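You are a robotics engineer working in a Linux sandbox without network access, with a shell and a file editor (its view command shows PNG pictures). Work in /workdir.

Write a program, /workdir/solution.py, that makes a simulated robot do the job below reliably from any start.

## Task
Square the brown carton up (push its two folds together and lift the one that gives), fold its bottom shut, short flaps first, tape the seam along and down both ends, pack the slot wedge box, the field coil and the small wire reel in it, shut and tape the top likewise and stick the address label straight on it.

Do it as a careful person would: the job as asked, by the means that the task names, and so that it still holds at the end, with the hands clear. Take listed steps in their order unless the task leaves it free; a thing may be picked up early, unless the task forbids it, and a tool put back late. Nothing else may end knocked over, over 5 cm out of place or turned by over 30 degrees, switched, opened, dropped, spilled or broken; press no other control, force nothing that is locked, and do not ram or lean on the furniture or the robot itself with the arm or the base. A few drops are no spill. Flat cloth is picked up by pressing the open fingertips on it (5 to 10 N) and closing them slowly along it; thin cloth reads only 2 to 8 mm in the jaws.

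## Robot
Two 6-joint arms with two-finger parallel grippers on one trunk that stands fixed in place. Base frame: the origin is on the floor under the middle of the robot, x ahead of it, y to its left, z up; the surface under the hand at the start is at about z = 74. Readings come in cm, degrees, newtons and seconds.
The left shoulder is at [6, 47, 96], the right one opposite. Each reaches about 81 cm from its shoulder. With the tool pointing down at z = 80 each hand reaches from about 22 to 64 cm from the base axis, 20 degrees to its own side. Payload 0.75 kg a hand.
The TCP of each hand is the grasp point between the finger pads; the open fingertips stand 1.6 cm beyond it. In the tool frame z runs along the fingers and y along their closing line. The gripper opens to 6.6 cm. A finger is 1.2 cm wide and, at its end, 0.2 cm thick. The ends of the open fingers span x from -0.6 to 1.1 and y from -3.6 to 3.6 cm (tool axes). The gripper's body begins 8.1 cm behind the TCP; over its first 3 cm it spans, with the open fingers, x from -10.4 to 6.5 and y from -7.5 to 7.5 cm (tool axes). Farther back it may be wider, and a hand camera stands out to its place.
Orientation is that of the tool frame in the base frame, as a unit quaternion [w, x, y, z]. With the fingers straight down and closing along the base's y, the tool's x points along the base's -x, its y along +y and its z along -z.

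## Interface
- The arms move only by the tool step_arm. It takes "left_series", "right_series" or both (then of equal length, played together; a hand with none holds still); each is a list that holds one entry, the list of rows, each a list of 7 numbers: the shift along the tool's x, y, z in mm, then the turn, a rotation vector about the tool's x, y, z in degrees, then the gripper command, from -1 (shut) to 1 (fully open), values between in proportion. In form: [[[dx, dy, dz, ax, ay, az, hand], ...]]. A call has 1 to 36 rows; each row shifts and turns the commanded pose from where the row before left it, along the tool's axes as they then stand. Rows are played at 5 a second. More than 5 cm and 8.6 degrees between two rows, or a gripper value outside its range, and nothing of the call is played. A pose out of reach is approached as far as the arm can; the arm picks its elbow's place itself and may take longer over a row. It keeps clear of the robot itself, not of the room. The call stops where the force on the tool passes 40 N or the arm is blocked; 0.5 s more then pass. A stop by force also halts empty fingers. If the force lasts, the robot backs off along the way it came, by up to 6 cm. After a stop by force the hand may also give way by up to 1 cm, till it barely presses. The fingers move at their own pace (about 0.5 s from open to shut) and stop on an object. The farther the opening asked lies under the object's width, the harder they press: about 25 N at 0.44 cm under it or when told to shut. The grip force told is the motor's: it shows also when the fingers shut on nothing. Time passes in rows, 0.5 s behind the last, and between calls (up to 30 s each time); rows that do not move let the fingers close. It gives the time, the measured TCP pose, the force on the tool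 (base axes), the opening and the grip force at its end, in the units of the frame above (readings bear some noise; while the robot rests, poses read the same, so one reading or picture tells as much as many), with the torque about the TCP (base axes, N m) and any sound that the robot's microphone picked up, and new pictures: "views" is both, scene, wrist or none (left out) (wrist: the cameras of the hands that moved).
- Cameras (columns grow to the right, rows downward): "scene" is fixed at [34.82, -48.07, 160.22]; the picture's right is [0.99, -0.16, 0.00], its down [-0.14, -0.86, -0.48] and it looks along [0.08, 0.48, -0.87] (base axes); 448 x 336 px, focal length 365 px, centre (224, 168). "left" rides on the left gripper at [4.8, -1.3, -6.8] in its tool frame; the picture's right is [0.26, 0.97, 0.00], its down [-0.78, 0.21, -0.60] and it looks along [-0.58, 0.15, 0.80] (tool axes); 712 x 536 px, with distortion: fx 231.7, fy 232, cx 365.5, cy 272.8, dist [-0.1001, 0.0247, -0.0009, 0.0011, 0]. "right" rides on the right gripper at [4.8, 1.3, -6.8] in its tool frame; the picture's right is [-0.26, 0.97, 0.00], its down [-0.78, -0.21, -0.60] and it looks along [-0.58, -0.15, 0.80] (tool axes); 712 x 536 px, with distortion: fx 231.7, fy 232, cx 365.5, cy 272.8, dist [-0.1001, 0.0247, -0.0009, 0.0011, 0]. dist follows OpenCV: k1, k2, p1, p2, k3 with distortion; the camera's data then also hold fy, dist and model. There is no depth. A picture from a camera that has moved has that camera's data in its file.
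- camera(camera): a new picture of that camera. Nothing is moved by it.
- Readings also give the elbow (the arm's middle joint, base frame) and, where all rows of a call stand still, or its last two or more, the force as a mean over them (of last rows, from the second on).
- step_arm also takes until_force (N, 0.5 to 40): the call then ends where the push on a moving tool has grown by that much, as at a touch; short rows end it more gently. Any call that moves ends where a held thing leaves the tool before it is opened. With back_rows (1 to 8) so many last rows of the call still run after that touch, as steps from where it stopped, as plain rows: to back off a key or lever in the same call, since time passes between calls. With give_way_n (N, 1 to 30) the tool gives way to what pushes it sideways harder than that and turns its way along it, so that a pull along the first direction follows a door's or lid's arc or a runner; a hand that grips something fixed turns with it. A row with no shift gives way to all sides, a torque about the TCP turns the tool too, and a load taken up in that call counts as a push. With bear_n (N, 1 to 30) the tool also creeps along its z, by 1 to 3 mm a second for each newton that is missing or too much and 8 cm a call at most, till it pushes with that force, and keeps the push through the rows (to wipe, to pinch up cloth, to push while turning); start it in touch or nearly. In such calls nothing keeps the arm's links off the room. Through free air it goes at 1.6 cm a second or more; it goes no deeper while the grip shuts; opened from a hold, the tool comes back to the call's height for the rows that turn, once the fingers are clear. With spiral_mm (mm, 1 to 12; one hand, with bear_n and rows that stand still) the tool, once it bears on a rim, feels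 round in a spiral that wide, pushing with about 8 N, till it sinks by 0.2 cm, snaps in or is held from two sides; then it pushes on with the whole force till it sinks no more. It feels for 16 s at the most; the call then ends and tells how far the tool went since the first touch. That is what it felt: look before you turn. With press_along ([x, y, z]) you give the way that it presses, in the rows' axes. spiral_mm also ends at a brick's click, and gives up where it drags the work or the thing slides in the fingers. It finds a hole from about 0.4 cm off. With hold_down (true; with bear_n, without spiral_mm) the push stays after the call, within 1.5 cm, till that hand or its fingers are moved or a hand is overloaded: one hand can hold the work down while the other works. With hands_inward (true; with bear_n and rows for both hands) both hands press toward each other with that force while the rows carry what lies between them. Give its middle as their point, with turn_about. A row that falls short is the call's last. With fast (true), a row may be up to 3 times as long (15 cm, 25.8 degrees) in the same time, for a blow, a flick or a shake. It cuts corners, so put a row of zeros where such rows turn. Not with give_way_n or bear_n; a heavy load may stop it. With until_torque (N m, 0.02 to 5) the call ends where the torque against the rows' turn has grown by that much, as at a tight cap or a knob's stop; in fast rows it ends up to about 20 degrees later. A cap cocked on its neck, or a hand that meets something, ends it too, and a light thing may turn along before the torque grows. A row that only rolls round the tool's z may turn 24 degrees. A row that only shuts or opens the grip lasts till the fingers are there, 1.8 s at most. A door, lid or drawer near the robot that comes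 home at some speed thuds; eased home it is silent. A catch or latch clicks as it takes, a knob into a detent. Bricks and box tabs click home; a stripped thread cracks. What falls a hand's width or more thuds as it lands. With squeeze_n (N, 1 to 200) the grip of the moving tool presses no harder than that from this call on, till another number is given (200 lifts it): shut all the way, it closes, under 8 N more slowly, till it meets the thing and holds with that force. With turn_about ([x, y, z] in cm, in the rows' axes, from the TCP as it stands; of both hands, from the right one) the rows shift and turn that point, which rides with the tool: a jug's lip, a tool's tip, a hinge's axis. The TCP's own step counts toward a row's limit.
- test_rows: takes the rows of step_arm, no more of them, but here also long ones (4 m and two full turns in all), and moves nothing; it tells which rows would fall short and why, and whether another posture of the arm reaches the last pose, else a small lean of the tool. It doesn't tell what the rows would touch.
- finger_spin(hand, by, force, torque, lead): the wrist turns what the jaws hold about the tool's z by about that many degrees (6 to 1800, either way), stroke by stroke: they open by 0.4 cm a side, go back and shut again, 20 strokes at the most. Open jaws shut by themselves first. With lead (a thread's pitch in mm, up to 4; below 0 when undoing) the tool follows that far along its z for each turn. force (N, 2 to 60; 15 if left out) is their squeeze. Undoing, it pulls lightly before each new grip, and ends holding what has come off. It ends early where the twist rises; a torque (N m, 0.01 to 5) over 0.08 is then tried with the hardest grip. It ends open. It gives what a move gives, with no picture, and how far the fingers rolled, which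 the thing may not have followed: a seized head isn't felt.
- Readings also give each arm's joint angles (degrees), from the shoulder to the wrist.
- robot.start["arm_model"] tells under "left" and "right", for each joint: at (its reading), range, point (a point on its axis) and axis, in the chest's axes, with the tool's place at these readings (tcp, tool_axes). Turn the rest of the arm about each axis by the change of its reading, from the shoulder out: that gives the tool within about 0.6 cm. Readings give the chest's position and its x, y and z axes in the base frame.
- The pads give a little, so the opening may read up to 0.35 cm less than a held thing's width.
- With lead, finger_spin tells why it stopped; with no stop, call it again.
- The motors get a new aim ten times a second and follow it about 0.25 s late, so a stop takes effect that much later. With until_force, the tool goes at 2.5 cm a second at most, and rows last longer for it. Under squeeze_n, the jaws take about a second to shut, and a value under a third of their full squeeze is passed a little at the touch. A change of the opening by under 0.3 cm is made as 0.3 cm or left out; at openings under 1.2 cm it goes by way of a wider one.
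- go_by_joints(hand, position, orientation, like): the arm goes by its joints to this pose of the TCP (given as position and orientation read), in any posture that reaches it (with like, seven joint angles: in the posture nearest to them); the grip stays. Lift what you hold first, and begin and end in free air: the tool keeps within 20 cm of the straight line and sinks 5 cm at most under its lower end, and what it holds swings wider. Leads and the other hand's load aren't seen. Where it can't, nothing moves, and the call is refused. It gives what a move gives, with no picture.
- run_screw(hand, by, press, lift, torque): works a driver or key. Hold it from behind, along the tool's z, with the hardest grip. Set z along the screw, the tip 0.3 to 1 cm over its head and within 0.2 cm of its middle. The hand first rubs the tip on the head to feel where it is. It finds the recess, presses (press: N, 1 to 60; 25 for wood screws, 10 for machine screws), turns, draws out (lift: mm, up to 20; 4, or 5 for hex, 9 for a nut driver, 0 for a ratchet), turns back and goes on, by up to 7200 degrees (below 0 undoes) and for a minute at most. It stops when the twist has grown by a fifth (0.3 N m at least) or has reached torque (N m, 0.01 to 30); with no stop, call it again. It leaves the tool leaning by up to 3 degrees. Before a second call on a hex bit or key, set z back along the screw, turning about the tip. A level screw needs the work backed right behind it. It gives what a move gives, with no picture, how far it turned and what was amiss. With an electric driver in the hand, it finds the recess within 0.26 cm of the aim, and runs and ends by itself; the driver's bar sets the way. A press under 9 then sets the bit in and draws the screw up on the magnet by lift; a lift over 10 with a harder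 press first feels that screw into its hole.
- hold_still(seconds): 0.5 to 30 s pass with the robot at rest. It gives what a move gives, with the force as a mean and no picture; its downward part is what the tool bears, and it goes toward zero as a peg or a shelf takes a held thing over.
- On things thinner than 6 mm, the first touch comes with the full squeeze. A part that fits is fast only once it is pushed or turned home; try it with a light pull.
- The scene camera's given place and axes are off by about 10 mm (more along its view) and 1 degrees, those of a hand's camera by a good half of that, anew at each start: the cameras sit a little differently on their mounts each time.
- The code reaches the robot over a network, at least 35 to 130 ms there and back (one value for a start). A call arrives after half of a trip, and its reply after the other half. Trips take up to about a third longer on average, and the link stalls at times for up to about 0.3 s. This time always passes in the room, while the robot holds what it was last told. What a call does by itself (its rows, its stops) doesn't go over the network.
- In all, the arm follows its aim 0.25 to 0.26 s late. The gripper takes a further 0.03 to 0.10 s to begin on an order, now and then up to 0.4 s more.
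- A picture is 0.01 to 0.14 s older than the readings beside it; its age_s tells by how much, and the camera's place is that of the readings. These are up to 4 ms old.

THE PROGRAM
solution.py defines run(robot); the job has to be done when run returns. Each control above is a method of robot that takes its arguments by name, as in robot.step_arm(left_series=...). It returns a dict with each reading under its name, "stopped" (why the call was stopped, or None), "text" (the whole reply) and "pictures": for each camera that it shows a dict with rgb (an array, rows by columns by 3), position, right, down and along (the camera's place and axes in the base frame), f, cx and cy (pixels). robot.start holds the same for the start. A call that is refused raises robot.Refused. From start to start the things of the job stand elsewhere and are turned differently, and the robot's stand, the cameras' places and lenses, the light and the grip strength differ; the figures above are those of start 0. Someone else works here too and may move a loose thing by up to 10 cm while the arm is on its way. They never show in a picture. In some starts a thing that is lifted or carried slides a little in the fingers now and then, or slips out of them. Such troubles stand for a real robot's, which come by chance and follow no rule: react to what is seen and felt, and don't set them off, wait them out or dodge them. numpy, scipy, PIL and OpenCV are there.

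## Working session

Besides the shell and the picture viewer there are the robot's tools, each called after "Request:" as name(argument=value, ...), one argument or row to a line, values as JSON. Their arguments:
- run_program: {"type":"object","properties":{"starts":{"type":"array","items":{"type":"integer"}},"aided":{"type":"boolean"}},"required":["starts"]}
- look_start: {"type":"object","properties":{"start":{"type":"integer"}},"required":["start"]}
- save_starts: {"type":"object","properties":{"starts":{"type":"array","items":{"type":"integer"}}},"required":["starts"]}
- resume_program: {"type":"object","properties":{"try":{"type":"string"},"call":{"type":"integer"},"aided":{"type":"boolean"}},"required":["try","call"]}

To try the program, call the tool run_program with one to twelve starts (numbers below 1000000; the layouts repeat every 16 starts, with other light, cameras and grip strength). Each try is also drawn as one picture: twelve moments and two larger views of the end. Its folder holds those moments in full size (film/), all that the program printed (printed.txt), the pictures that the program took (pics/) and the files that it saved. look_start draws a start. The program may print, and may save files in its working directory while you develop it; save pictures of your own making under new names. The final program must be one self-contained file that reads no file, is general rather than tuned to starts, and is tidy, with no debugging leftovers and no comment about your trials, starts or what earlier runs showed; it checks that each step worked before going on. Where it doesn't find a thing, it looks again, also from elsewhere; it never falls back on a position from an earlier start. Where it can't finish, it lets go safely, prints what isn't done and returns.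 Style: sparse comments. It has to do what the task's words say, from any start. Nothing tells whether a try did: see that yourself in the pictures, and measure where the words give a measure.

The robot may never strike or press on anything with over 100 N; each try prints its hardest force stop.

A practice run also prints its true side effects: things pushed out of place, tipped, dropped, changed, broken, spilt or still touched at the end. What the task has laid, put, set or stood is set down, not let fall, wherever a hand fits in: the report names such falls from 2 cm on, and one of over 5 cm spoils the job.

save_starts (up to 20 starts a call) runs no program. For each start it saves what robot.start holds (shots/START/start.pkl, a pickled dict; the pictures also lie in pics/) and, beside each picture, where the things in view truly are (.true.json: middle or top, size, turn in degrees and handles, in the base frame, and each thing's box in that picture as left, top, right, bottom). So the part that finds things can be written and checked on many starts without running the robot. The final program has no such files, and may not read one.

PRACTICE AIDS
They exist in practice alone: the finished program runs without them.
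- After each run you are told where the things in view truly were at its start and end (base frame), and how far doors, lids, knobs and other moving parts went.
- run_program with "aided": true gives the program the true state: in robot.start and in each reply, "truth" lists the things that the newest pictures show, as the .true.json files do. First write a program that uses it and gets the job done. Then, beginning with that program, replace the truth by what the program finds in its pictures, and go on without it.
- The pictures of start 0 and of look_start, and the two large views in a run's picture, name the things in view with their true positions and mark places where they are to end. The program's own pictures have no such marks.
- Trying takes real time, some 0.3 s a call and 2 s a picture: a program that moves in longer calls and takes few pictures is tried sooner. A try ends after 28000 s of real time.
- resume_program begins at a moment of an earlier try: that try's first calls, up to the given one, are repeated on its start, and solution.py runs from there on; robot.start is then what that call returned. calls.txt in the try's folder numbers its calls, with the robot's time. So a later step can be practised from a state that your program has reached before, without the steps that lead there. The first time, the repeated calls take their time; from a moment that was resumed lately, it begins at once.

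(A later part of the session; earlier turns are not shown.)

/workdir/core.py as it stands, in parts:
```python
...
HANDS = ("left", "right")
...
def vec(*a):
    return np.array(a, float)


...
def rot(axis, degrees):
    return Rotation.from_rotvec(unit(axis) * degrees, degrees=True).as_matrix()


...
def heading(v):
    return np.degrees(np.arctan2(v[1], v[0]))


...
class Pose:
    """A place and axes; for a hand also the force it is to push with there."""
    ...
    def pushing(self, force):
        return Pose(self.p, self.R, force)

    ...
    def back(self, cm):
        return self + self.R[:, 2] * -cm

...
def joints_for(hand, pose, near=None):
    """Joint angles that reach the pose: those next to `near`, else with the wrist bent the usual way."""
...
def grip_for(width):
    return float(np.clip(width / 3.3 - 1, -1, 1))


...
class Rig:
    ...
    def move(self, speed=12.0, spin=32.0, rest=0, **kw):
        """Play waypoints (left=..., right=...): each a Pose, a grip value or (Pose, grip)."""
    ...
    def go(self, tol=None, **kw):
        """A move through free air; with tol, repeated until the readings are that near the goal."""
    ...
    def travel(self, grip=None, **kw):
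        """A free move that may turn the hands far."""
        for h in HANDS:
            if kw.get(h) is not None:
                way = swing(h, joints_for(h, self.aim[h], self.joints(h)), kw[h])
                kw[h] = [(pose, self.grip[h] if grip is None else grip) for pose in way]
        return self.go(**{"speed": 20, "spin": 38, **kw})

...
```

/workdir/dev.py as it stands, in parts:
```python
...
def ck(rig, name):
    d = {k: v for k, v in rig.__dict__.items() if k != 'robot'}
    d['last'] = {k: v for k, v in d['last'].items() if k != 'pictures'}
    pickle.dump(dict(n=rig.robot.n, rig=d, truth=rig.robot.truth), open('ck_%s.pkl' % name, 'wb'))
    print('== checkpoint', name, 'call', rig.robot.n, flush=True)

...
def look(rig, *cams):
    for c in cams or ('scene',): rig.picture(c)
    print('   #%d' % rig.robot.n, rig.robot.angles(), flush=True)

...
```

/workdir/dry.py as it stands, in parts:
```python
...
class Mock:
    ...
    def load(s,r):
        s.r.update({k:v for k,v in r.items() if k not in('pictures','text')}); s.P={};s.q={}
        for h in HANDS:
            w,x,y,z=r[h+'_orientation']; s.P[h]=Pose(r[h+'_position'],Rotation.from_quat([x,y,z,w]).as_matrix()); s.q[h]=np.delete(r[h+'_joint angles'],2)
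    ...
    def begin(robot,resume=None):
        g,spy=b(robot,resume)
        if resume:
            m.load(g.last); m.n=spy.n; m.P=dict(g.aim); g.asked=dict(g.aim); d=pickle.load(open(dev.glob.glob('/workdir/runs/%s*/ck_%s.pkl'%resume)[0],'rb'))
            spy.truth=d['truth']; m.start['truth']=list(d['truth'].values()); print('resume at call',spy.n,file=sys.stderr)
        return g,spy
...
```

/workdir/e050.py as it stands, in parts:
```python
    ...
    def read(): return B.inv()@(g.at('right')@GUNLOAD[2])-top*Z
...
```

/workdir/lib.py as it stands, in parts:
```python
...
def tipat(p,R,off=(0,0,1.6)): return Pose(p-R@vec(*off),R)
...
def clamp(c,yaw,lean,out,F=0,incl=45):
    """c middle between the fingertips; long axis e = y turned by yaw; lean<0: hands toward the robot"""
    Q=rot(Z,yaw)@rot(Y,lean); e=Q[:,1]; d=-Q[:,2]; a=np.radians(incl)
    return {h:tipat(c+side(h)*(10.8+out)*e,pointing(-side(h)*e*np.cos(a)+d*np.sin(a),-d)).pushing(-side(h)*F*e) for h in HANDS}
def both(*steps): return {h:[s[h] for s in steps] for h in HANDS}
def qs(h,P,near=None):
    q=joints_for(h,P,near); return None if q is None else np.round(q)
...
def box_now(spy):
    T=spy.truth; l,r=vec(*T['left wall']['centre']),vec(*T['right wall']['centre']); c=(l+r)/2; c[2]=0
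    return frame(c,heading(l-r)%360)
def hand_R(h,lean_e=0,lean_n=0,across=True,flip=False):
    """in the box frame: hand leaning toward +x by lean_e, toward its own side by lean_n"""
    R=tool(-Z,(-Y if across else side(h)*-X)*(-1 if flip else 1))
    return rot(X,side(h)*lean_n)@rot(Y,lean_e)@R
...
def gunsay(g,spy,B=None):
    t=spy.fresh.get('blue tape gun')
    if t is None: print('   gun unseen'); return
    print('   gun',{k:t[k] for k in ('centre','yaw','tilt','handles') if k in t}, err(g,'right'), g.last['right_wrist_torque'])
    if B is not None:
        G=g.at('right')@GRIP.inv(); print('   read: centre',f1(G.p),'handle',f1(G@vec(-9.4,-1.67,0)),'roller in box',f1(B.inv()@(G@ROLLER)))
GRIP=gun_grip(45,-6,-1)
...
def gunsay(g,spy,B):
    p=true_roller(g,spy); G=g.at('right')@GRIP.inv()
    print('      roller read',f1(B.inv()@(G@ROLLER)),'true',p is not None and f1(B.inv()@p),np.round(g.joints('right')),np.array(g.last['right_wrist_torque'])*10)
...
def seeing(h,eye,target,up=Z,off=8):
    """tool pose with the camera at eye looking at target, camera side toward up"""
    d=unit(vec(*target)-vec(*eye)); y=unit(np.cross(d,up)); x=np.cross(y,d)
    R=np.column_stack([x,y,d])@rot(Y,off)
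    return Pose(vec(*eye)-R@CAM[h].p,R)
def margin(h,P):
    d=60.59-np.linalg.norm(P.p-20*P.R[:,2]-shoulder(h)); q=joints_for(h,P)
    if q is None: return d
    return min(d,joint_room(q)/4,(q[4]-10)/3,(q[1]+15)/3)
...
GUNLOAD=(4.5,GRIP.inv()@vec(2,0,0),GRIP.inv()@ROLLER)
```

```bash
cd /workdir; ls runs/050_start8 | head -40; tail -5 runs/050_start8/calls.txt; cat e040.py; cat e041.py; cat e045.py; cat mont.py pr.sh
```

```text
calls.txt
ck_b.pkl
ck_c.pkl
film
film.png
p161_left.pkl
p163_left.pkl
p166_left.pkl
p168_left.pkl
p170_left.pkl
p172_left.pkl
p174_left.pkl
p176_left.pkl
p178_left.pkl
p180_left.pkl
p182_left.pkl
p186_left.pkl
p187_scene.pkl
pics
printed.txt
solution.py
183 206.4 s step_arm
184 208.2 s step_arm
185 212.4 s step_arm
186 212.4 s camera
187 212.5 s camera
from lib import *
def run(robot):
    g,spy=begin(robot,('021','b')); top=91.9
    B=box_now(spy); print(B.p,heading(B.R[:,0]))
    def pin(B,z): return {h:B@Pose((side(h)*4,-side(h)*7.4,z),hand_R(h,side(h)*15,0)) for h in HANDS}
    g.go(**{h:Pose((*g.aim[h].p[:2],max(g.aim[h].p[2],103)),g.aim[h].R) for h in HANDS})
    g.travel(grip=.2,**pin(B,103.5)); g.go(tol=.3,**pin(B,97.8),speed=7)
    g.move(left=-1.,right=-1.,rest=3)
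    T=frame((35.5,-4,0),147)
    g.move(speed=8,spin=20,**both(pin(B,98.8),*[pin(B.toward(T,t),98.8) for t in (.33,.66,1)],pin(T,97.8)))
    g.move(left=.2,right=.2,rest=2); g.go(**pin(T,104)); look(g)
    ck(g,'a')
    B=T if DRY else box_now(spy); print(B.p,heading(B.R[:,0]))
    def S(e,z,w=6.6,lean=0,F=0):
        return {h:((B@tipat(vec(side(h)*(e+w/2),0,top+z),hand_R(h,0,lean,across=False,flip=h=='left'))).pushing(B.R@vec(-side(h)*F,0,-F)),grip_for(w)) for h in HANDS}
    def SA(a,r=4.9):
        t=np.radians(a); return S(10.15-r*np.sin(t)+.9*np.cos(t),-.4+r*np.cos(t)+.3*np.sin(t),lean=8*max(0,1-a/60),F=1.5*min(1,a/20))
    g.travel(grip=1.,**{h:p[0] for h,p in S(12.6,8.5,lean=14).items()})
    g.go(tol=.3,**S(12.6,4.5,lean=8))
    for a in (20,45,70,95):
        g.move(speed=7,**both(SA(a-12),SA(a))); look(g)
    g.move(speed=6,**S(5.3,-3.6)); look(g)
    for w,e in ((4,7.2),(2.3,8.6),(1.0,9.7)): g.move(speed=4,**S(e,-3.6,w),rest=1)
    look(g)
    g.move(**S(5.3,-3.4),rest=1); g.go(**S(5.5,8.5)); look(g)
    ck(g,'b')
    B=T if DRY else box_now(spy); print(B.p,heading(B.R[:,0]))
    def W(z): return B@tipat(vec(0,-2.2,top+z),hand_R('left',5+1.5*max(z,0),8+max(z,0),across=False,flip=True))
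    h='right'
    g.travel(right=arc(B,h,top,0,out=2.5)+5*Z)
    g.travel(left=W(9))
    g.go(right=arc(B,h,top,0,out=2.5),left=W(4),tol=.4)
    g.move(left=W(-2.2),speed=6); look(g)
    for a in (20,45,70,97):
        g.move(speed=7,right=[arc(B,h,top,a-12),arc(B,h,top,a)]); look(g); print('     ',f1(B.R.T@g.lag('left')),f1(B.R.T@g.lag('right')))
    h='left'
    g.go(left=W(9)); look(g); g.go(left=arc(B,h,top,0,out=2.5,lean=30)+5*Z); g.go(left=arc(B,h,top,0,out=2.5,lean=30))
    for a in (20,45,70,92):
        g.move(speed=7,left=[arc(B,h,top,a-12,lean=30),arc(B,h,top,a,lean=30)]); look(g); print('     ',f1(B.R.T@g.lag('left')),f1(B.R.T@g.lag('right')))
    g.go(speed=8,**{h:[arc(B,h,top,70,out=.5),arc(B,h,top,45,out=2.5).pushing(0*Z)] for h in HANDS}); look(g)
    g.go(**{h:g.aim[h]+vec(0,side(h)*5,4) for h in HANDS}); look(g)
    ck(g,'c')
from lib import *
def run(robot):
    g,spy=begin(robot,('040','b')); top=91.9
    B=box_now(spy); print(B.p,heading(B.R[:,0]))
    def A(a,**k): return {h:arc(B,h,top,a,lean=32,**k) for h in HANDS}
    g.travel(**{h:p+5*Z for h,p in A(0,out=2.5).items()})
    g.go(tol=.3,**A(0,out=2.))
    for a in (20,45,70,97):
        g.move(speed=7,**both(A(a-12),A(a))); look(g); print('     ',f1(B.R.T@g.lag('left')),f1(B.R.T@g.lag('right')))
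    g.go(speed=8,**both(A(70,out=.5),{h:p.pushing(0*Z) for h,p in A(45,out=2.5).items()})); look(g)
    g.go(**{h:g.aim[h]+vec(0,side(h)*5,4) for h in HANDS}); look(g)
    ck(g,'a')
    B=box_now(spy); print(B.p,heading(B.R[:,0]))
    P=Pose((56.9,-39.2,76.9),rot(Z,92))@GRIP
    g.travel(right=P.back(8)+4*Z,grip=.5); g.go(right=P.back(3),tol=.3); look(g,'right'); g.go(right=P,speed=5,tol=.3); look(g,'right')
    g.move(right=-1.,rest=3); g.load['right']=(4.5,GRIP.inv()@vec(2,0,0))
    g.move(right=P+8*Z,speed=6); g.go(right=P+20*Z); look(g,'scene'); gunsay(g,spy,B)
    ck(g,'b')
    g.travel(right=gunat(B,-18,top+4,0),speed=14); look(g,'scene','left'); gunsay(g,spy,B)
    ck(g,'c')
from lib import *
def run(robot):
    g,spy=begin(robot,('042','a')); top=91.9; g.load['right']=GUNLOAD
    B=box_now(spy); print(B.p,heading(B.R[:,0]))
    def G(x,z,t,fx=0,fz=0): return gunat(B,x,top+z,t,-.3).pushing(B.R@vec(fx,0,-fz))
    def step(*P,cam='left',bear=None,**k):
        if bear is not None:
            R=g.aim['right'].toward(P[-1],.5).R; k.update(bear_n=float(np.linalg.norm(bear)),press_along=[float(v) for v in R.T@B.R@unit(bear)])
        g.move(right=list(P),speed=5,**k); look(g,cam); gunsay(g,spy,B)
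    g.go(right=[G(-15,0,0),G(-14,-5.5,0)],tol=.4)
    step(G(-11.7,-5.5,0),G(-11.7,-5.5,0,7),G(-11.7,0,0,7))
    step(G(-11.5,2,0,4),G(-10.3,3,0,2),G(-8,2.8,0,1),G(-7.5,1.2,0,1,7))
    step(G(-4,1.2,5,0,7),bear=(0,0,-6))
    g.go(left=[g.aim['left'].pushing(0*Z),g.aim['left'].back(5).pushing(0*Z)])
    def H(z,F=0,n=-4.8): return (B@tipat(vec(-2,n,top+z),hand_R('left',0,35,across=False,flip=True))).pushing(-F*Z)
    g.go(left=g.aim['left']+B.R@vec(0,-12,0))
    g.travel(left=H(4,n=-9))
    ck(g,'a')
    for x,t in ((-1,15),(2,25),(5,35),(8,45)): step(G(x,1.2,t,0,7),bear=(0,0,-6))
    ck(g,'b')
import sys,glob,pickle
from PIL import Image, ImageDraw
# usage: mont.py run cols scale [call numbers | a-b]  -> tmp/a.png (wrist pictures are turned upright)
run=glob.glob('/workdir/runs/%03d_*'%int(sys.argv[1]))[0]; cols,sc=int(sys.argv[2]),float(sys.argv[3]); ims=[]
fs=sorted(glob.glob(run+'/p[0-9]*.pkl'),key=lambda f:int(f.split('/')[-1][1:].split('_')[0]))
num=lambda f:int(f.split('/')[-1][1:].split('_')[0])
sel=[]
for a in sys.argv[4:]:
    if a.isalpha(): sel=[f for f in (sel or fs) if a in f.split('/')[-1]]; continue
    lo,hi=(a.split('-')*2)[:2] if '-' in a else (a,a)
    sel+=[f for f in fs if int(lo)<=num(f)<=int(hi)]
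for f in sel or fs:
    im=Image.fromarray(pickle.load(open(f,'rb'))['pic']['rgb'])
    if 'scene' not in f: im=im.rotate(180)
    im=im.resize((int(712*sc),int(536*sc)),Image.LANCZOS)
    ImageDraw.Draw(im).text((3,3),f.split('/')[-1][1:-4],fill=(255,255,0),font_size=16); ims.append(im)
w=max(i.width for i in ims);h=max(i.height for i in ims)
G=Image.new('RGB',(w*cols,h*((len(ims)+cols-1)//cols)))
for k,i in enumerate(ims): G.paste(i,(w*(k%cols),h*(k//cols)))
G.save('/workdir/tmp/a.png')
#!/bin/bash
grep -v "^#.*camera" runs/0$1_*/printed.txt | cut -c1-260 | sed 's/baw=[0-9.]* //; s/[a-z][a-z]tf=[-0-9.]* //g; s/riw=[0-9.]* //' | sed -n "${2:-1},${3:-30}p"
```

View /workdir/start0/pics/000_scene.png

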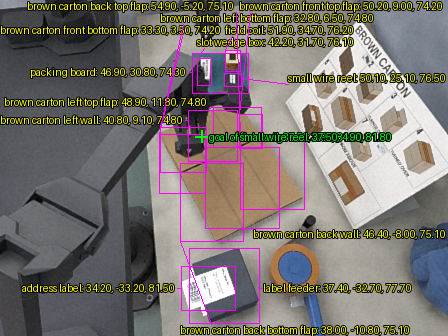

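```bash
cd /workdir
python3 - <<EOF
from lib import *
for incl in (45,52):
  for l0 in (-55,-45,-35,-25):
    a=clamp(vec(36.9,-3.3,86),55,l0,0,incl=incl)
    print(incl,l0,'start',[(round(margin(h,a[h]),1),qs(h,a[h])) for h in HANDS])
    for c in ((40,2,81.4),(43,2,81.4)):
        b=clamp(vec(*c),0,l0+90,0,incl=incl); print('     end',c,[(round(margin(h,b[h]),1),qs(h,b[h])) for h in HANDS])
EOF
cat runs/021*/solution.py | head -5; ls runs/021*; grep -n "pinch2" *.py | head; grep -c . runs/021*/printed.txt; ./pr.sh 21 1 30
```

```text
45 -55 start [(7.6, array([  87.,   40.,   93.,  -71.,   75., -113.])), (6.4, array([22., 44., 84., 74., 70., -8.]))]
     end (40, 2, 81.4) [(6.9, array([24., 42., 90., 59., 71., 96.])), (6.3, array([ 28.,  45.,  85.,  60.,  69., 100.]))]
     end (43, 2, 81.4) [(5.9, array([22., 46., 81., 57., 74., 99.])), (5.2, array([ 27.,  49.,  76.,  58.,  73., 104.]))]
45 -45 start [(8.7, array([  86.,   35.,   97.,  -69.,   67., -108.])), (6.5, array([23., 44., 79., 66., 71.,  7.]))]
     end (40, 2, 81.4) [(5.7, array([ 23.,  47.,  84.,  60.,  79., 103.])), (5.0, array([ 27.,  50.,  78.,  61.,  78., 107.]))]
     end (43, 2, 81.4) [(4.6, array([ 22.,  52.,  75.,  58.,  82., 107.])), (3.9, array([ 26.,  55.,  69.,  60.,  81., 111.]))]
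45 -35 start [(9.8, array([  84.,   31.,  101.,  -68.,   60., -102.])), (6.1, array([25., 45., 73., 58., 74., 21.]))]
     end (40, 2, 81.4) [(4.4, array([ 22.,  52.,  78.,  61.,  87., 110.])), (3.7, array([ 26.,  55.,  72.,  63.,  85., 115.]))]
     end (43, 2, 81.4) [(3.2, array([ 21.,  57.,  68.,  60.,  90., 115.])), (2.5, array([ 25.,  60.,  61.,  62.,  89., 119.]))]
45 -25 start [(10.8, array([ 82.,  27., 105., -68.,  51., -96.])), (5.5, array([26., 48., 65., 51., 80., 35.]))]
     end (40, 2, 81.4) [(3.1, array([ 22.,  57.,  73.,  64.,  94., 118.])), (2.5, array([ 26.,  60.,  66.,  66.,  92., 122.]))]
     end (43, 2, 81.4) [(1.9, array([ 20.,  62.,  61.,  63.,  97., 123.])), (1.0, array([ 24.,  66.,  54.,  66.,  96., 128.]))]
52 -55 start [(7.0, array([  86.,   42.,   86.,  -64.,   79., -119.])), (7.6, array([ 23.,  40.,  91.,  77.,  62., -11.]))]
     end (40, 2, 81.4) [(6.7, array([ 26.,  43.,  85.,  52.,  73., 103.])), (6.0, array([ 30.,  46.,  79.,  53.,  73., 107.]))]
     end (43, 2, 81.4) [(5.6, array([ 24.,  48.,  76.,  50.,  77., 105.])), (4.8, array([ 28.,  51.,  69.,  51.,  77., 110.]))]
52 -45 start [(8.3, array([  85.,   37.,   91.,  -61.,   71., -115.])), (7.6, array([25., 39., 86., 66., 63.,  6.]))]
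     end (40, 2, 81.4) [(5.3, array([ 24.,  49.,  78.,  53.,  83., 109.])), (4.6, array([ 28.,  52.,  71.,  55.,  82., 114.]))]
     end (43, 2, 81.4) [(4.1, array([ 23.,  54.,  68.,  52.,  87., 112.])), (3.2, array([ 27.,  57.,  61.,  53.,  86., 117.]))]
52 -35 start [(9.4, array([  83.,   32.,   95.,  -59.,   63., -111.])), (7.3, array([26., 41., 79., 56., 66., 21.]))]
     end (40, 2, 81.4) [(3.9, array([ 24.,  55.,  71.,  55.,  91., 115.])), (3.1, array([ 27.,  58.,  64.,  58.,  90., 120.]))]
     end (43, 2, 81.4) [(2.5, array([ 22.,  60.,  60.,  55.,  95., 120.])), (1.5, array([ 26.,  64.,  51.,  57.,  95., 125.]))]
52 -25 start [(10.6, array([  81.,   28.,  100.,  -56.,   54., -107.])), (6.6, array([27., 43., 71., 47., 73., 36.]))]
     end (40, 2, 81.4) [(2.4, array([ 23.,  60.,  64.,  59.,  99., 122.])), (1.5, array([ 27.,  64.,  57.,  62.,  98., 127.]))]
     end (43, 2, 81.4) [(0.9, array([ 22.,  66.,  51.,  59., 103., 128.])), (-0.3, array([ 25.,  71.,  41.,  62., 103., 134.]))]
import sys; sys.path.insert(0,'/workdir')
from exp import run
calls.txt
ck_a.pkl
ck_b.pkl
film
film.png
p068_scene.pkl
p069_left.pkl
p070_right.pkl
p073_scene.pkl
p075_scene.pkl
p077_scene.pkl
p079_scene.pkl
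p081_scene.pkl
p083_scene.pkl
p084_left.pkl
p085_right.pkl
pics
printed.txt
solution.py
lib.py:14:def pinch2(c,yaw,roll,depth=1.3,beta=35,up=2.0,half=10.35):
20
#64 mv t=70.5 | L[21.4 11.7 98.3] F[-0 -1 4] w4.3 | R[20.4 -8.6 98.3] F[1 2 4] w4.3
#65 mv t=72.1 | L[22.1 12.1 86.5] F[-0 -2 3] w4.3 | R[21.0 -8.9 86.4] F[-0 2 5] w4.3
#66 mv t=72.8 | L[22.0 11.7 86.4] F[1 8 2] w4.3
#67 mv t=73.6 | R[20.9 -8.9 86.3] F[1 -5 2] w4.3
   #70 frbf=1.1 lew=82.5 ribf=1.4 | carton [36.4 1.5 74.2] yaw -93 tilt 0
#71 mv t=75.3 | L[25.3 11.5 83.9] F[-1 7 4] w4.3 | R[24.2 -9.1 84.1] F[-1 2 5] w4.3 left hand out of reach, approached as far as the arm can: row 5 (row 5: the arm would meet the robot's body; short by 0.6 cm and 0.0 degrees) right hand out of reach, approache
#72 mv t=76.4 | L[25.5 11.5 83.9] F[-0 9 6] w0.2 | R[24.3 -9.2 84.0] F[0 -0 4] w0.0
   #73 frbf=1.1 lebf=2 lew=89 | carton [35.2 -2.3 74.3] yaw -99 tilt 1
== checkpoint a call 73
#74 mv t=79.3 | L[26.7 10.4 96.8] F[1 -1 -8] w0.2 | R[26.7 -10.3 96.6] F[2 2 -7] w0.0
   #75 frbf=1.1 lebf=-2.3 lew=93.3 | carton [31.9 0.0 81.3] yaw -92 tilt 29
#76 mv t=82.5 | L[35.3 10.4 100.4] F[-15 12 -6] w0.2 | R[35.1 -10.3 100.5] F[-17 -16 -6] w0.0
   #77 frbf=1 lebf=-1.1 lew=75.7 ribf=-1.5 | carton [27.2 1.0 87.5] yaw -76 tilt 88
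#78 mv t=84.0 | L[35.1 10.4 98.5] F[12 -9 14] w0.2 | R[34.9 -10.1 97.6] F[18 18 5] w0.0
   #79 frbf=1 lebf=3.3 lew=75.3 ribf=-16.5 | carton [27.0 0.6 86.6] yaw -76 tilt 90
#80 mv t=85.4 | L[35.3 10.3 98.3] F[5 -4 5] w3.4 | R[34.9 -10.1 97.6] F[9 11 3] w3.3
   #81 frbf=1 lebf=-4.6 lew=76.7 ribf=-11.3 | carton [27.1 -1.6 86.8] yaw -77 tilt 90
#82 mv t=87.2 | L[35.2 10.2 103.3] F[11 -14 4] w3.3 | R[35.0 -10.0 103.2] F[12 16 6] w3.3
   #85 frbf=1 lebf=-1.5 lew=79.7 ribf=-3.1 | carton [27.2 -1.7 86.6] yaw -79 tilt 90
== checkpoint b call 85
```

```bash
cd /workdir; cat > exp.py <<'EOF'
from lib import *
def run(robot):
    g,spy=begin(robot,('050','c')); top=91.9; g.load['right']=GUNLOAD
    B=box_now(spy); print(B.p,heading(B.R[:,0]))
    def H(z,F=0,n=-4.8): return (B@tipat(vec(-1,n,top+z),hand_R('left',0,35,across=False,flip=True))).pushing(-F*Z)
    g.go(left=[H(0),H(5,n=-9)])
    P=Pose((56.9,-39.2,76.9),rot(Z,92))@GRIP
    g.travel(right=P+16*Z,speed=14); g.go(right=P+4*Z,tol=.4); look(g,'scene'); gunsay(g,spy,B)
    g.move(right=P+.2*Z,speed=4); g.load['right']=None; g.move(right=(P+.2*Z,.5),rest=2); g.go(right=[P.back(3),P.back(8)+6*Z]); look(g,'scene')
    ck(g,'a')
    g.travel(right=seeing('right',B@vec(-21,9,top+9),B@vec(-10.5,0,top-3)),left=seeing('left',B@vec(19,-9,top+9),B@vec(10.5,0,top-3)))
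    look(g,'left','right','scene')
    B=box_now(spy); c=vec(*B.p[:2],86); yaw=heading(B.R[:,0])-90
    w=grip_for(3.5)
    g.travel(grip=w,**{h:p+3*Z for h,p in clamp(c,yaw,-48,4).items()}); g.go(tol=.3,**clamp(c,yaw,-48,1.5)); look(g,'scene','left','right')
    ck(g,'b')
    g.move(speed=3,**both(clamp(c,yaw,-48,0),clamp(c,yaw,-48,-.2,8))); look(g)
    T=vec(43,2,81.4)
    g.move(speed=8,spin=20,**clamp(c+3*Z,yaw,-48,-.2,8)); look(g)
    for t in (.33,.66,1):
        g.move(speed=8,spin=20,**clamp(vec(*(c+t*(T-c))[:2],89.5-3*t*t),yaw*(1-t),-48+90*t,-.2,8)); look(g)
    g.move(speed=5,**clamp(T,0,42,-.2,8)); look(g)
    g.move(speed=5,**clamp(T,0,42,1.5)); g.go(**{h:p+12*Z for h,p in clamp(T,0,42,4).items()}); look(g)
    ck(g,'c')
EOF
python3 dry.py 8
```

```text
resume at call 183
Traceback (most recent call last):
  File "/workdir/dry.py", line 56, in <module>
    with contextlib.redirect_stdout(io.StringIO() if len(sys.argv)<3 else sys.stdout): exp.run(m)
                                                                                       ~~~~~~~^^^
  File "/workdir/exp.py", line 21, in run
    g.move(speed=8,spin=20,**clamp(vec(*(c+t*(T-c))[:2],89.5-3*t*t),yaw*(1-t),-48+90*t,-.2,8)); look(g)
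    ~~~~~~^^^^^^^^^^^^^^^^^^^^^^^^^^^^^^^^^^^^^^^^^^^^^^^^^^^^^^^^^^^^^^^^^^^^^^^^^^^^^^^^^^^^
  File "/workdir/core.py", line 236, in move
    rows = {h: self.compensate(h, steps[h] + [now[h]] * rest) for h in ways}
               ~~~~~~~~~~~~~~~^^^^^^^^^^^^^^^^^^^^^^^^^^^^^^^
  File "/workdir/core.py", line 251, in compensate
    raise Failed(f"the {hand} hand cannot reach {np.round(pose.p)}")
core.Failed: the left hand cannot reach [34.  9. 90.]
```

```bash
cd /workdir; python3 - <<EOF
from lib import *
c=vec(36.9,-3.3,86);T=vec(43,2,81.4)
for name,f in (('sim',lambda t:(t,t)),('yaw first',lambda t:(min(1,2*t),max(0,2*t-1)))):
  q={h:None for h in HANDS}
  for t in np.linspace(0,1,11):
    u,v=f(t)
    a=clamp(vec(*(c+u*(T-c))[:2],89.5-3*v*v),55*(1-u),-48+90*v,0)
    for h in HANDS: q[h]=joints_for(h,a[h],q[h])
    print(name,round(t,1),[np.round(q[h]) for h in HANDS])
EOF
```

```text
sim 0.0 [array([  86.,   32.,   96.,  -68.,   71., -114.]), array([23., 40., 80., 67., 72.,  7.])]
sim 0.1 [array([  82.,   24.,  106.,  -72.,   58., -108.]), array([24., 38., 81., 62., 69., 19.])]
sim 0.2 [array([  77.,   17.,  115.,  -76.,   43., -104.]), array([25., 37., 81., 58., 68., 32.])]
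sim 0.3 [array([  69.,   12.,  121.,  -81.,   27., -102.]), array([26., 36., 80., 53., 68., 45.])]
sim 0.4 [array([  60.,    9.,  124.,  -84.,   10., -103.]), array([26., 37., 78., 50., 70., 58.])]
sim 0.5 [array([  50.,   10.,  124., -106.,   -7.,  -85.]), array([27., 38., 75., 48., 72., 70.])]
sim 0.6 [array([  40.,   13.,  120., -106.,  -24.,  -89.]), array([27., 40., 73., 47., 75., 81.])]
sim 0.7 [array([  33.,   18.,  113., -112.,  -40.,  -86.]), array([27., 42., 71., 48., 77., 91.])]
sim 0.8 [array([  28.,   26.,  103., -116.,  -55.,  -82.]), array([ 27.,  44.,  70.,  50.,  80., 100.])]
sim 0.9 [array([  24.,   34.,   91., -120.,  -69.,  -77.]), array([ 26.,  45.,  70.,  54.,  81., 107.])]
sim 1.0 [array([  22.,   44.,   77., -123.,  -83.,  -71.]), array([ 26.,  47.,  71.,  58.,  82., 114.])]
yaw first 0.0 [array([  86.,   32.,   96.,  -68.,   71., -114.]), array([23., 40., 80., 67., 72.,  7.])]
yaw first 0.1 [array([  81.,   24.,  111.,  -80.,   58., -110.]), array([23., 34., 93., 74., 62.,  4.])]
yaw first 0.2 [array([  74.,   18.,  123.,  -98.,   45., -103.]), array([ 25.,  28., 103.,  84.,  51.,   0.])]
yaw first 0.3 [array([  62.,   14.,  130., -126.,   34.,  -91.]), array([ 29.,  24., 112.,  99.,  40.,  -6.])]
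yaw first 0.4 [array([  49.,   13.,  131., -167.,   26.,  -66.]), array([ 34.,  20., 118., 120.,  31., -17.])]
yaw first 0.5 [array([  36.,   15.,  127., -214.,   27.,  -34.]), array([ 42.,  18., 122., 153.,  23., -38.])]
yaw first 0.6 [array([  33.,   15.,  119., -265.,   24.,   26.]), array([ 38.,  18., 114.,  94.,  20.,  30.])]
yaw first 0.7 [array([  29.,   19.,  110., -295.,   37.,   65.]), array([ 34.,  22., 104.,  63.,  34.,  71.])]
yaw first 0.8 [array([  26.,   25.,   99., -304.,   53.,   84.]), array([31., 28., 94., 56., 51., 89.])]
yaw first 0.9 [array([  24.,   34.,   88., -305.,   69.,   97.]), array([ 28.,  37.,  83.,  55.,  67., 102.])]
yaw first 1.0 [array([  22.,   44.,   77., -303.,   83.,  109.]), array([ 26.,  47.,  71.,  58.,  82., 114.])]
```

```bash
cd /workdir; python3 - <<EOF
from lib import *
c=vec(36.9,-3.3,86);T=vec(43,2,81.4)
for p,r in ((1.5,1),(2,1),(2,1.5),(3,1),(1.5,1.5)):
  q={h:None for h in HANDS}; m={h:[] for h in HANDS}; q5=[]
  for t in np.linspace(0,1,21):
    u,v=t**p,1-(1-t)**r
    a=clamp(vec(*(c+u*(T-c))[:2],89.5-3*v*v),55*(1-u),-48+90*v,0)
    for h in HANDS: q[h]=joints_for(h,a[h],q[h]); m[h].append(margin(h,a[h]))
    q5.append(q['left'][4])
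  print(p,r,[round(min(m[h]),1) for h in HANDS],round(min(q5)))
EOF
```

```text
1.5 1 [np.float64(-1.8), 5.7] -83
2 1 [np.float64(-1.9), np.float64(4.5)] -83
2 1.5 [np.float64(-3.0), np.float64(1.4)] -83
3 1 [np.float64(-2.3), np.float64(2.1)] -83
1.5 1.5 [np.float64(-3.1), np.float64(3.1)] -83
```

```bash
cd /workdir; python3 - <<EOF
from lib import *
c=vec(36.9,-3.3,86);T=vec(43,1,81.4)
for incl in (58,63):
 for p,r,dz in ((1,1,0),(1.5,1,0),(1.5,1,4),(2,1,0)):
  q={h:None for h in HANDS}; m={h:[] for h in HANDS}; q5=[]
  for t in np.linspace(0,1,21):
    u,v=t**p,1-(1-t)**r
    a=clamp(vec(*(c+t*(T-c))[:2],89.5-3*v*v+dz*np.sin(np.pi*t)),55*(1-u),-48+90*v,0,incl=incl)
    for h in HANDS: q[h]=joints_for(h,a[h],q[h]); m[h].append(margin(h,a[h]))
    q5.append(q['left'][4])
  print(incl,p,r,dz,[round(min(m[h]),1) for h in HANDS],round(min(q5)),np.round(q['left']),np.round(q['right']))
EOF
sed -i 's/^def run(robot):/import lib\ndef clamp(*a): return lib.clamp(*a,incl=63)\ndef run(robot):/; s/T=vec(43,2,81.4)/T=vec(42,1,81.4)/; s/for t in (.33,.66,1)/for t in (.25,.5,.75,1)/; s/yaw\*(1-t)/yaw*(1-t**1.5)/' exp.py; python3 dry.py 8
```

```text
58 1 1 0 [-0.4, 4.6] 23 [  26.   50.   62.   46.   92. -240.] [ 28.  52.  57.  47.  92. 123.]
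58 1.5 1 0 [0.9, np.float64(3.7)] 24 [  26.   50.   62.   46.   92. -240.] [ 28.  52.  57.  47.  92. 123.]
58 1.5 1 4 [0.3, np.float64(3.3)] 31 [  26.   50.   62.   46.   92. -240.] [ 28.  52.  57.  47.  92. 123.]
58 2 1 0 [0.2, np.float64(1.9)] 23 [  26.   50.   62.   46.   92. -240.] [ 28.  52.  57.  47.  92. 123.]
63 1 1 0 [-0.7, np.float64(3.5)] 31 [  27.   52.   55.   43.   97. -237.] [ 29.  55.  50.  44.  97. 126.]
63 1.5 1 0 [0.4, np.float64(2.7)] 31 [  27.   52.   55.   43.   97. -237.] [ 29.  55.  50.  44.  97. 126.]
63 1.5 1 4 [0.0, np.float64(2.4)] 38 [  27.   52.   55.   43.   97. -237.] [ 29.  55.  50.  44.  97. 126.]
63 2 1 0 [-0.2, np.float64(1.3)] 31 [  27.   52.   55.   43.   97. -237.] [ 29.  55.  50.  44.  97. 126.]resume at call 183
DRY call 208 left room/pos/q 1.959769192267487 [33.2  7.5 90.7] [  57.    13.5  107.6   -7.3   31.  -173. ] jump 10
Traceback (most recent call last):
  File "/workdir/dry.py", line 56, in <module>
    with contextlib.redirect_stdout(io.StringIO() if len(sys.argv)<3 else sys.stdout): exp.run(m)
                                                                                       ~~~~~~~^^^
  File "/workdir/exp.py", line 23, in run
    g.move(speed=8,spin=20,**clamp(vec(*(c+t*(T-c))[:2],89.5-3*t*t),yaw*(1-t**1.5),-48+90*t,-.2,8)); look(g)
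    ~~~~~~^^^^^^^^^^^^^^^^^^^^^^^^^^^^^^^^^^^^^^^^^^^^^^^^^^^^^^^^^^^^^^^^^^^^^^^^^^^^^^^^^^^^^^^^^
  File "/workdir/core.py", line 236, in move
    rows = {h: self.compensate(h, steps[h] + [now[h]] * rest) for h in ways}
               ~~~~~~~~~~~~~~~^^^^^^^^^^^^^^^^^^^^^^^^^^^^^^^
  File "/workdir/core.py", line 251, in compensate
    raise Failed(f"the {hand} hand cannot reach {np.round(pose.p)}")
core.Failed: the left hand cannot reach [34.  8. 90.]
```

```bash
cd /workdir; python3 - <<EOF
s=open('exp.py').read()
s=s.replace("def clamp(*a): return lib.clamp(*a,incl=63)","""def clamp(*a):
    p=lib.clamp(*a,incl=60); l=p['left']; p['left']=Pose(l.p,l.R@rot(Z,180),l.push); return p""")
open('exp.py','w').write(s)
EOF
python3 dry.py 8
```

```text
dry ok: calls 217 rows 146resume at call 183
```

Request:
resume_program(
  try="050_start8",
  call=183,
  aided=true,
)

```text
start 8: the program ran to its end; ended at 251 s after 37 calls; force stops 0; side effects: none; picture: runs/051_start8/film.png
truly, at the start (base frame, cm): brown carton middle [46.4, 6.7, 74.2], turned -86.0 degrees; slot wedge box middle [42.7, 32.4, 76.1], turned -86.0 degrees; brown carton inside top [42.0, 6.4, 81.8], turned -86.0 degrees; field coil middle [51.3, 37.8, 76.2], turned -86.0 degrees; small wire reel middle [52.0, 28.0, 76.5], turned -86.0 degrees; address label middle [35.3, -33.2, 81.5], turned -82.0 degrees; packing board middle [47.5, 32.7, 74.3], turned -86.0 degrees; brown carton back bottom flap middle [38.6, -8.8, 75.1], turned to 0.0 degrees (shut 90.0, open 0.0); brown carton back wall middle [47.5, -8.2, 75.1], turned to 178.0 degrees (shut 90.0, open 0.0); brown carton front bottom flap middle [37.6, 6.1, 74.2], turned to 0.0 degrees (shut 90.0, open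 0.0); brown carton left bottom flap middle [37.8, 9.2, 74.8], turned to 0.0 degrees (shut 90.0, open 0.0); brown carton left wall middle [46.2, 9.8, 74.8], turned to 2.0 degrees (shut 90.0, open 0.0); label feeder middle [38.6, -32.7, 77.7], turned -82.0 degrees; brown carton back top flap middle [56.4, -7.6, 75.1], turned to 0.0 degrees (shut 90.0, open 0.0); brown carton left top flap middle [54.7, 10.4, 74.8], turned to 0.0 degrees (shut 90.0, open 0.0); brown carton front top flap middle [55.3, 7.4, 74.2], turned to 0.0 degrees (shut 90.0, open 0.0)
truly, at the end (base frame, cm): brown carton middle [34.6, 1.1, 86.6], turned -84.0 degrees; slot wedge box middle [44.6, 35.0, 76.1], turned -96.0 degrees; brown carton inside top [42.2, 1.9, 91.1], turned -84.0 degrees; field coil middle [54.0, 38.8, 76.2], turned -96.0 degrees; small wire reel middle [53.0, 29.1, 76.5], turned -97.0 degrees; address label middle [35.3, -33.2, 81.5], turned -82.0 degrees; brown carton right wall middle [43.3, -8.9, 86.6], turned to 88.5 degrees (shut 90.0, open 0.0); brown carton left wall middle [41.3, 12.3, 86.6], turned to 88.5 degrees (shut 90.0, open 0.0); brown carton left bottom flap middle [41.5, 8.5, 91.2], turned to 92.0 degrees (shut 90.0, open 0.0); brown carton right bottom flap middle [43.0, -5.1, 91.2], turned to 91.6 degrees (shut 90.0, open 0.0); brown carton right top flap middle [43.3, -8.9, 78.2], turned to 1.3 degrees (shut 90.0, open 0.0); brown carton back bottom flap middle [46.1, 1.9, 91.7], turned to 90.2 degrees (shut 90.0, open 0.0); brown carton left top flap middle [41.3, 12.2, 78.2], turned to 1.4 degrees (shut 90.0, open 0.0); brown carton front bottom flap middle [38.4, 1.5, 91.7], turned to 90.4 degrees (shut 90.0, open 0.0); brown carton back wall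 middle [49.9, 2.2, 86.6], turned to 91.5 degrees (shut 90.0, open 0.0); brown carton front top flap middle [34.7, 1.1, 77.8], turned to 0.6 degrees (shut 90.0, open 0.0)
truly, parts that move: brown carton back bottom flap turns from 90 (shut) to 0 (open) degrees: 0 at the start, 0 to 90.3 on the way, 90.2 at the end; brown carton back wall turns from 90 (shut) to 0 (open) degrees: 178 at the start, 91.5 to 178 on the way, 91.5 at the end; brown carton front bottom flap turns from 90 (shut) to 0 (open) degrees: 0 at the start, 0 to 90.5 on the way, 90.4 at the end; brown carton left bottom flap turns from 90 (shut) to 0 (open) degrees: 0 at the start, 0 to 93.4 on the way, 92 at the end; brown carton left wall turns from 90 (shut) to 0 (open) degrees: 2 at the start, 2 to 88.5 on the way, 88.5 at the end; brown carton back top flap turns from 90 (shut) to 0 (open) degrees: 0 at the start, -0.9 to 1.3 on the way, 1.3 at the end; brown carton left top flap turns from 90 (shut) to 0 (open) degrees: 0 at the start, 0 to 3.9 on the way, 1.4 at the end; brown carton front top flap turns from 90 (shut) to 0 (open) degrees: 0 at the start, 0 to 3.2 on the way, 0.6 at the end
 carton [32.4 -9.5 86.6] yaw -35 tilt 90
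#196 mv t=230.6 | L[23.6 5.0 89.7] F[0 -1 2] w3.5 | R[49.4 -13.4 90.4] F[-11 -6 2] w3.5
#197 mv t=231.5 | L[25.8 3.5 86.8] F[-5 12 3] w3.5 | R[47.6 -12.3 87.0] F[4 1 4] w3.5
#198 mv t=232.3 | R[47.6 -12.3 86.8] F[5 -2 3] w3.5
#199 mv t=233.1 | R[47.7 -12.2 86.9] F[-6 -7 3] w3.5
#200 mv t=233.9 | R[47.7 -12.0 87.1] F[7 -3 4] w3.5
   #203 babf=90.3 baw=91.5 frbf=90.4 lebf=92.5 lew=88.5 ribf=92.1 ritf=1.1 riw=88.5 | carton [32.4 -9.6 86.6] yaw -33 tilt 90
== checkpoint b call 203
#204 mv t=236.2 | L[24.9 1.7 86.8] F[-0 -2 -1] w3.5 | R[47.7 -12.9 86.5] F[3 1 0] w3.5 stopped in row 6 (right hand): the arm was blocked (hand on something outside); the commanded pose is now the measured one
   #205 babf=90.3 baw=91.5 frbf=90.4 lebf=92.4 lew=88.5 ribf=92.1 ritf=1.1 riw=88.5 | carton [32.6 -9.6 86.6] yaw -35 tilt 90
#206 mv t=237.6 | L[25.4 1.9 90.1] F[-12 4 -5] w3.5 | R[47.5 -12.6 89.2] F[15 -7 -8] w3.5
   #207 babf=90.3 baw=91.5 frbf=90.4 lebf=92.3 lew=88.5 ribf=92.1 ritf=1.1 riw=88.5 | carton [32.7 -10.2 87.6] yaw -29 tilt 90
#208 mv t=239.4 | L[28.7 5.0 90.7] F[-8 -5 -2] w3.5 | R[48.0 -12.2 90.1] F[-4 -17 -1] w3.5
   #209 babf=90.2 baw=91.5 frbf=90.4 lebf=92.3 lew=88.5 ribf=92 ritf=1.1 riw=88.5 | carton [33.4 -8.6 87.6] yaw -40 tilt 90
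#210 mv t=241.4 | L[33.1 8.6 90.3] F[2 -3 -2] w3.5 | R[47.2 -12.0 89.6] F[-10 -19 -1] w3.5
   #211 babf=90.2 baw=91.5 frbf=90.4 lebf=92.3 lew=88.5 ribf=92 ritf=1.1 riw=88.5 | carton [34.1 -5.3 87.0] yaw -56 tilt 90
#212 mv t=243.7 | L[37.7 11.4 89.2] F[-12 16 1] w3.5 | R[45.6 -11.6 88.6] F[-16 -21 -1] w3.5
   #213 babf=90.2 baw=91.5 frbf=90.4 lebf=92.2 lew=88.5 ribf=91.8 ritf=1.1 riw=88.5 | carton [35.0 -1.6 86.6] yaw -72 tilt 90
#214 mv t=245.9 | L[43.1 13.3 87.7] F[-14 18 1] w3.5 | R[43.2 -11.1 87.1] F[11 -7 4] w3.5
   #215 babf=90.2 baw=91.5 frbf=90.4 lebf=92.2 lew=88.5 ribf=91.7 ritf=1.1 riw=88.5 | carton [35.8 1.5 86.6] yaw -88 tilt 90
#216 mv t=247.7 | L[42.9 13.2 82.5] F[-13 16 5] w3.5 | R[43.3 -11.1 82.4] F[-0 -10 6] w3.5
   #217 babf=90.2 baw=91.5 frbf=90.4 lebf=92.1 letf=3.9 lew=88.5 ribf=91.6 ritf=1.1 riw=88.5 | carton [35.1 1.3 86.6] yaw -86 tilt 90
#218 mv t=248.7 | L[42.8 14.5 82.2] F[17 -6 -6] w3.5 | R[42.7 -12.3 81.4] F[17 9 -8] w3.5
#219 mv t=250.5 | L[42.8 16.9 94.3] F[2 -0 -6] w3.5 | R[42.9 -14.6 93.6] F[0 2 -7] w3.5
   #220 babf=90.2 baw=91.5 frbf=90.4 lebf=92 letf=1.4 lew=88.5 ribf=91.6 ritf=1.3 riw=88.5 | carton [34.6 1.1 86.6] yaw -84 tilt 90
== checkpoint c call 220
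```

```bash
cd /workdir; ./pr.sh 51 1 18; python3 mont.py 51 3 .55 193-195 201-203 207 211 215
```

```text
[37.  -3.5  0. ] 144.67970352627788
#184 mv t=208.2 | L[43.8 4.3 98.5] F[2 -2 -6] w6.6
#185 mv t=213.5 | R[58.8 -45.5 93.2] F[-20 6 -5] w2.2
#186 mv t=215.3 | R[58.7 -45.0 81.0] F[2 -1 0] w2.2
   #187 babf=90.3 frbf=90.4 lebf=92.6 lew=88.5 ribf=92.2 | carton [32.4 -9.5 86.6] yaw -35 tilt 90 pe gun [56.3 -38.4 80.6] yaw 88 tilt 8
      roller read [-32.2 3.1 80.9] true [-32.3 2.8 79.1] [-13.  54.  63.  44.  81.  61.] [-3.3  2.   2.1]
#188 mv t=216.9 | R[59.1 -45.3 77.6] F[-16 4 5] w2.2
#189 mv t=218.1 | R[59.1 -45.3 76.9] F[-18 4 5] w5.0
#190 mv t=220.1 | R[59.1 -50.8 87.9] F[1 -1 -7] w5.0
   #191 babf=90.3 frbf=90.4 lebf=92.6 lew=88.5 ribf=92.2 | carton [32.4 -9.5 86.6] yaw -35 tilt 90 pe gun [56.4 -39.2 76.9] yaw 89 tilt 0
== checkpoint a call 191
#192 mv t=223.4 | L[25.6 12.0 93.6] F[7 -7 -4] w6.6 | R[46.7 -19.8 93.2] F[15 4 -4] w5.0
   #195 babf=90.3 frbf=90.4 lebf=92.6 lew=88.5 ribf=92.2 | carton [32.4 -9.5 86.6] yaw -35 tilt 90
#196 mv t=230.6 | L[23.6 5.0 89.7] F[0 -1 2] w3.5 | R[49.4 -13.4 90.4] F[-11 -6 2] w3.5
#197 mv t=231.5 | L[25.8 3.5 86.8] F[-5 12 3] w3.5 | R[47.6 -12.3 87.0] F[4 1 4] w3.5
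#198 mv t=232.3 | R[47.6 -12.3 86.8] F[5 -2 3] w3.5
#199 mv t=233.1 | R[47.7 -12.2 86.9] F[-6 -7 3] w3.5
#200 mv t=233.9 | R[47.7 -12.0 87.1] F[7 -3 4] w3.5
```

View /workdir/tmp/a.png

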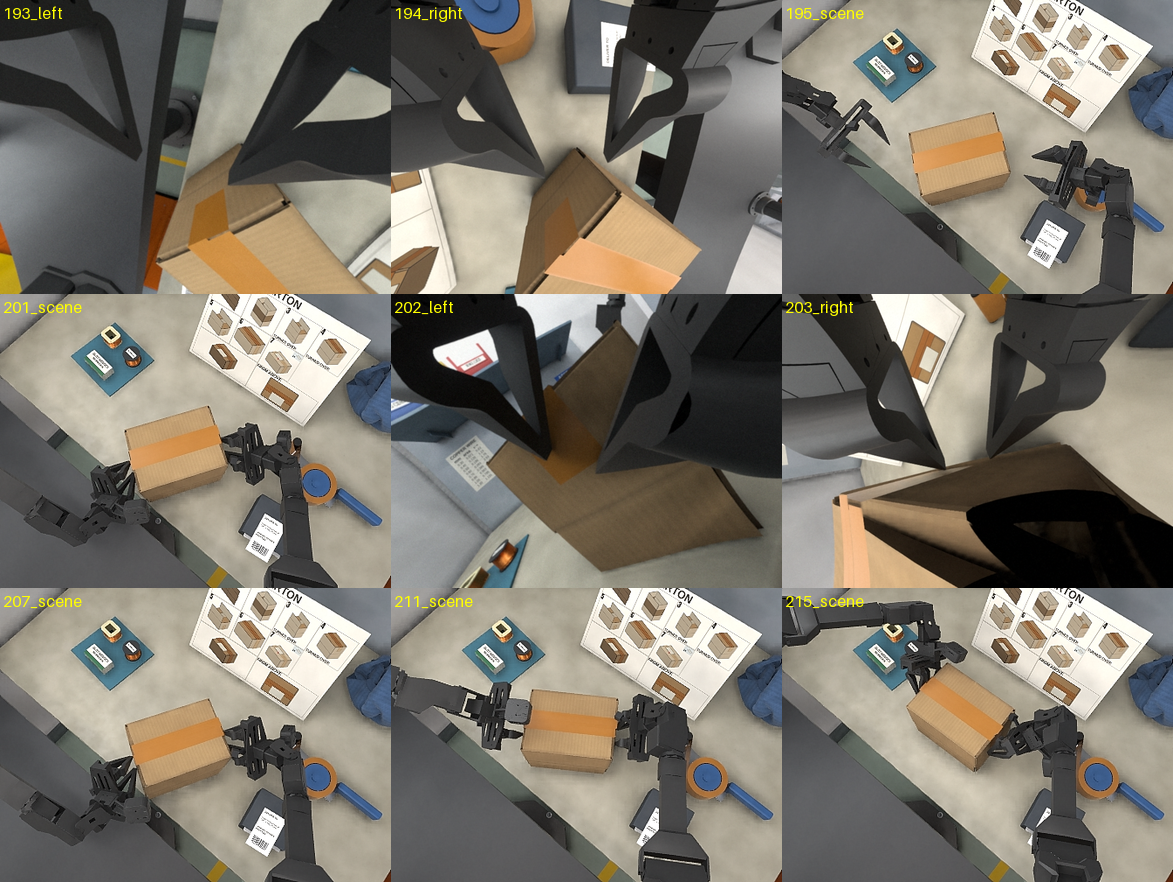

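```bash
cd /workdir; cat > exp.py <<'EOF'
from lib import *
import lib
def clamp(*a):
    l=lib.clamp(*a,incl=58)['left']; return dict(left=Pose(l.p,l.R@rot(Z,180),l.push),right=lib.clamp(*a,incl=46)['right'])
def run(robot):
    g,spy=begin(robot,('051','a')); top=91.9
    B=box_now(spy); c=vec(*B.p[:2],86); yaw=heading(B.R[:,0])-90
    w=grip_for(3.5)
    g.go(left=g.aim['left']+B.R@vec(14,0,2))
    g.travel(grip=w,**{h:p+7*Z for h,p in clamp(c,yaw,-48,4).items()}); g.go(tol=.3,**clamp(c,yaw,-48,1.5)); look(g,'scene')
    g.move(speed=3,**both(clamp(c,yaw,-48,0),clamp(c,yaw,-48,-.2,8))); look(g)
    T=vec(42,1,81.4)
    g.move(speed=8,spin=20,**clamp(c+3*Z,yaw,-48,-.2,8)); look(g)
    for t in (.25,.5,.75,1):
        g.move(speed=8,spin=20,**clamp(vec(*(c+t*(T-c))[:2],89.5-3*t*t),yaw*(1-t**1.5),-48+90*t,-.2,8)); look(g)
    g.move(speed=5,**clamp(T,0,42,-.2,8)); look(g)
    g.move(speed=5,**clamp(T,0,42,1.5)); g.go(**{h:p+12*Z for h,p in clamp(T,0,42,4).items()}); look(g)
    ck(g,'c')
EOF
python3 dry.py 8
```

```text
dry ok: calls 212 rows 83resume at call 191
```

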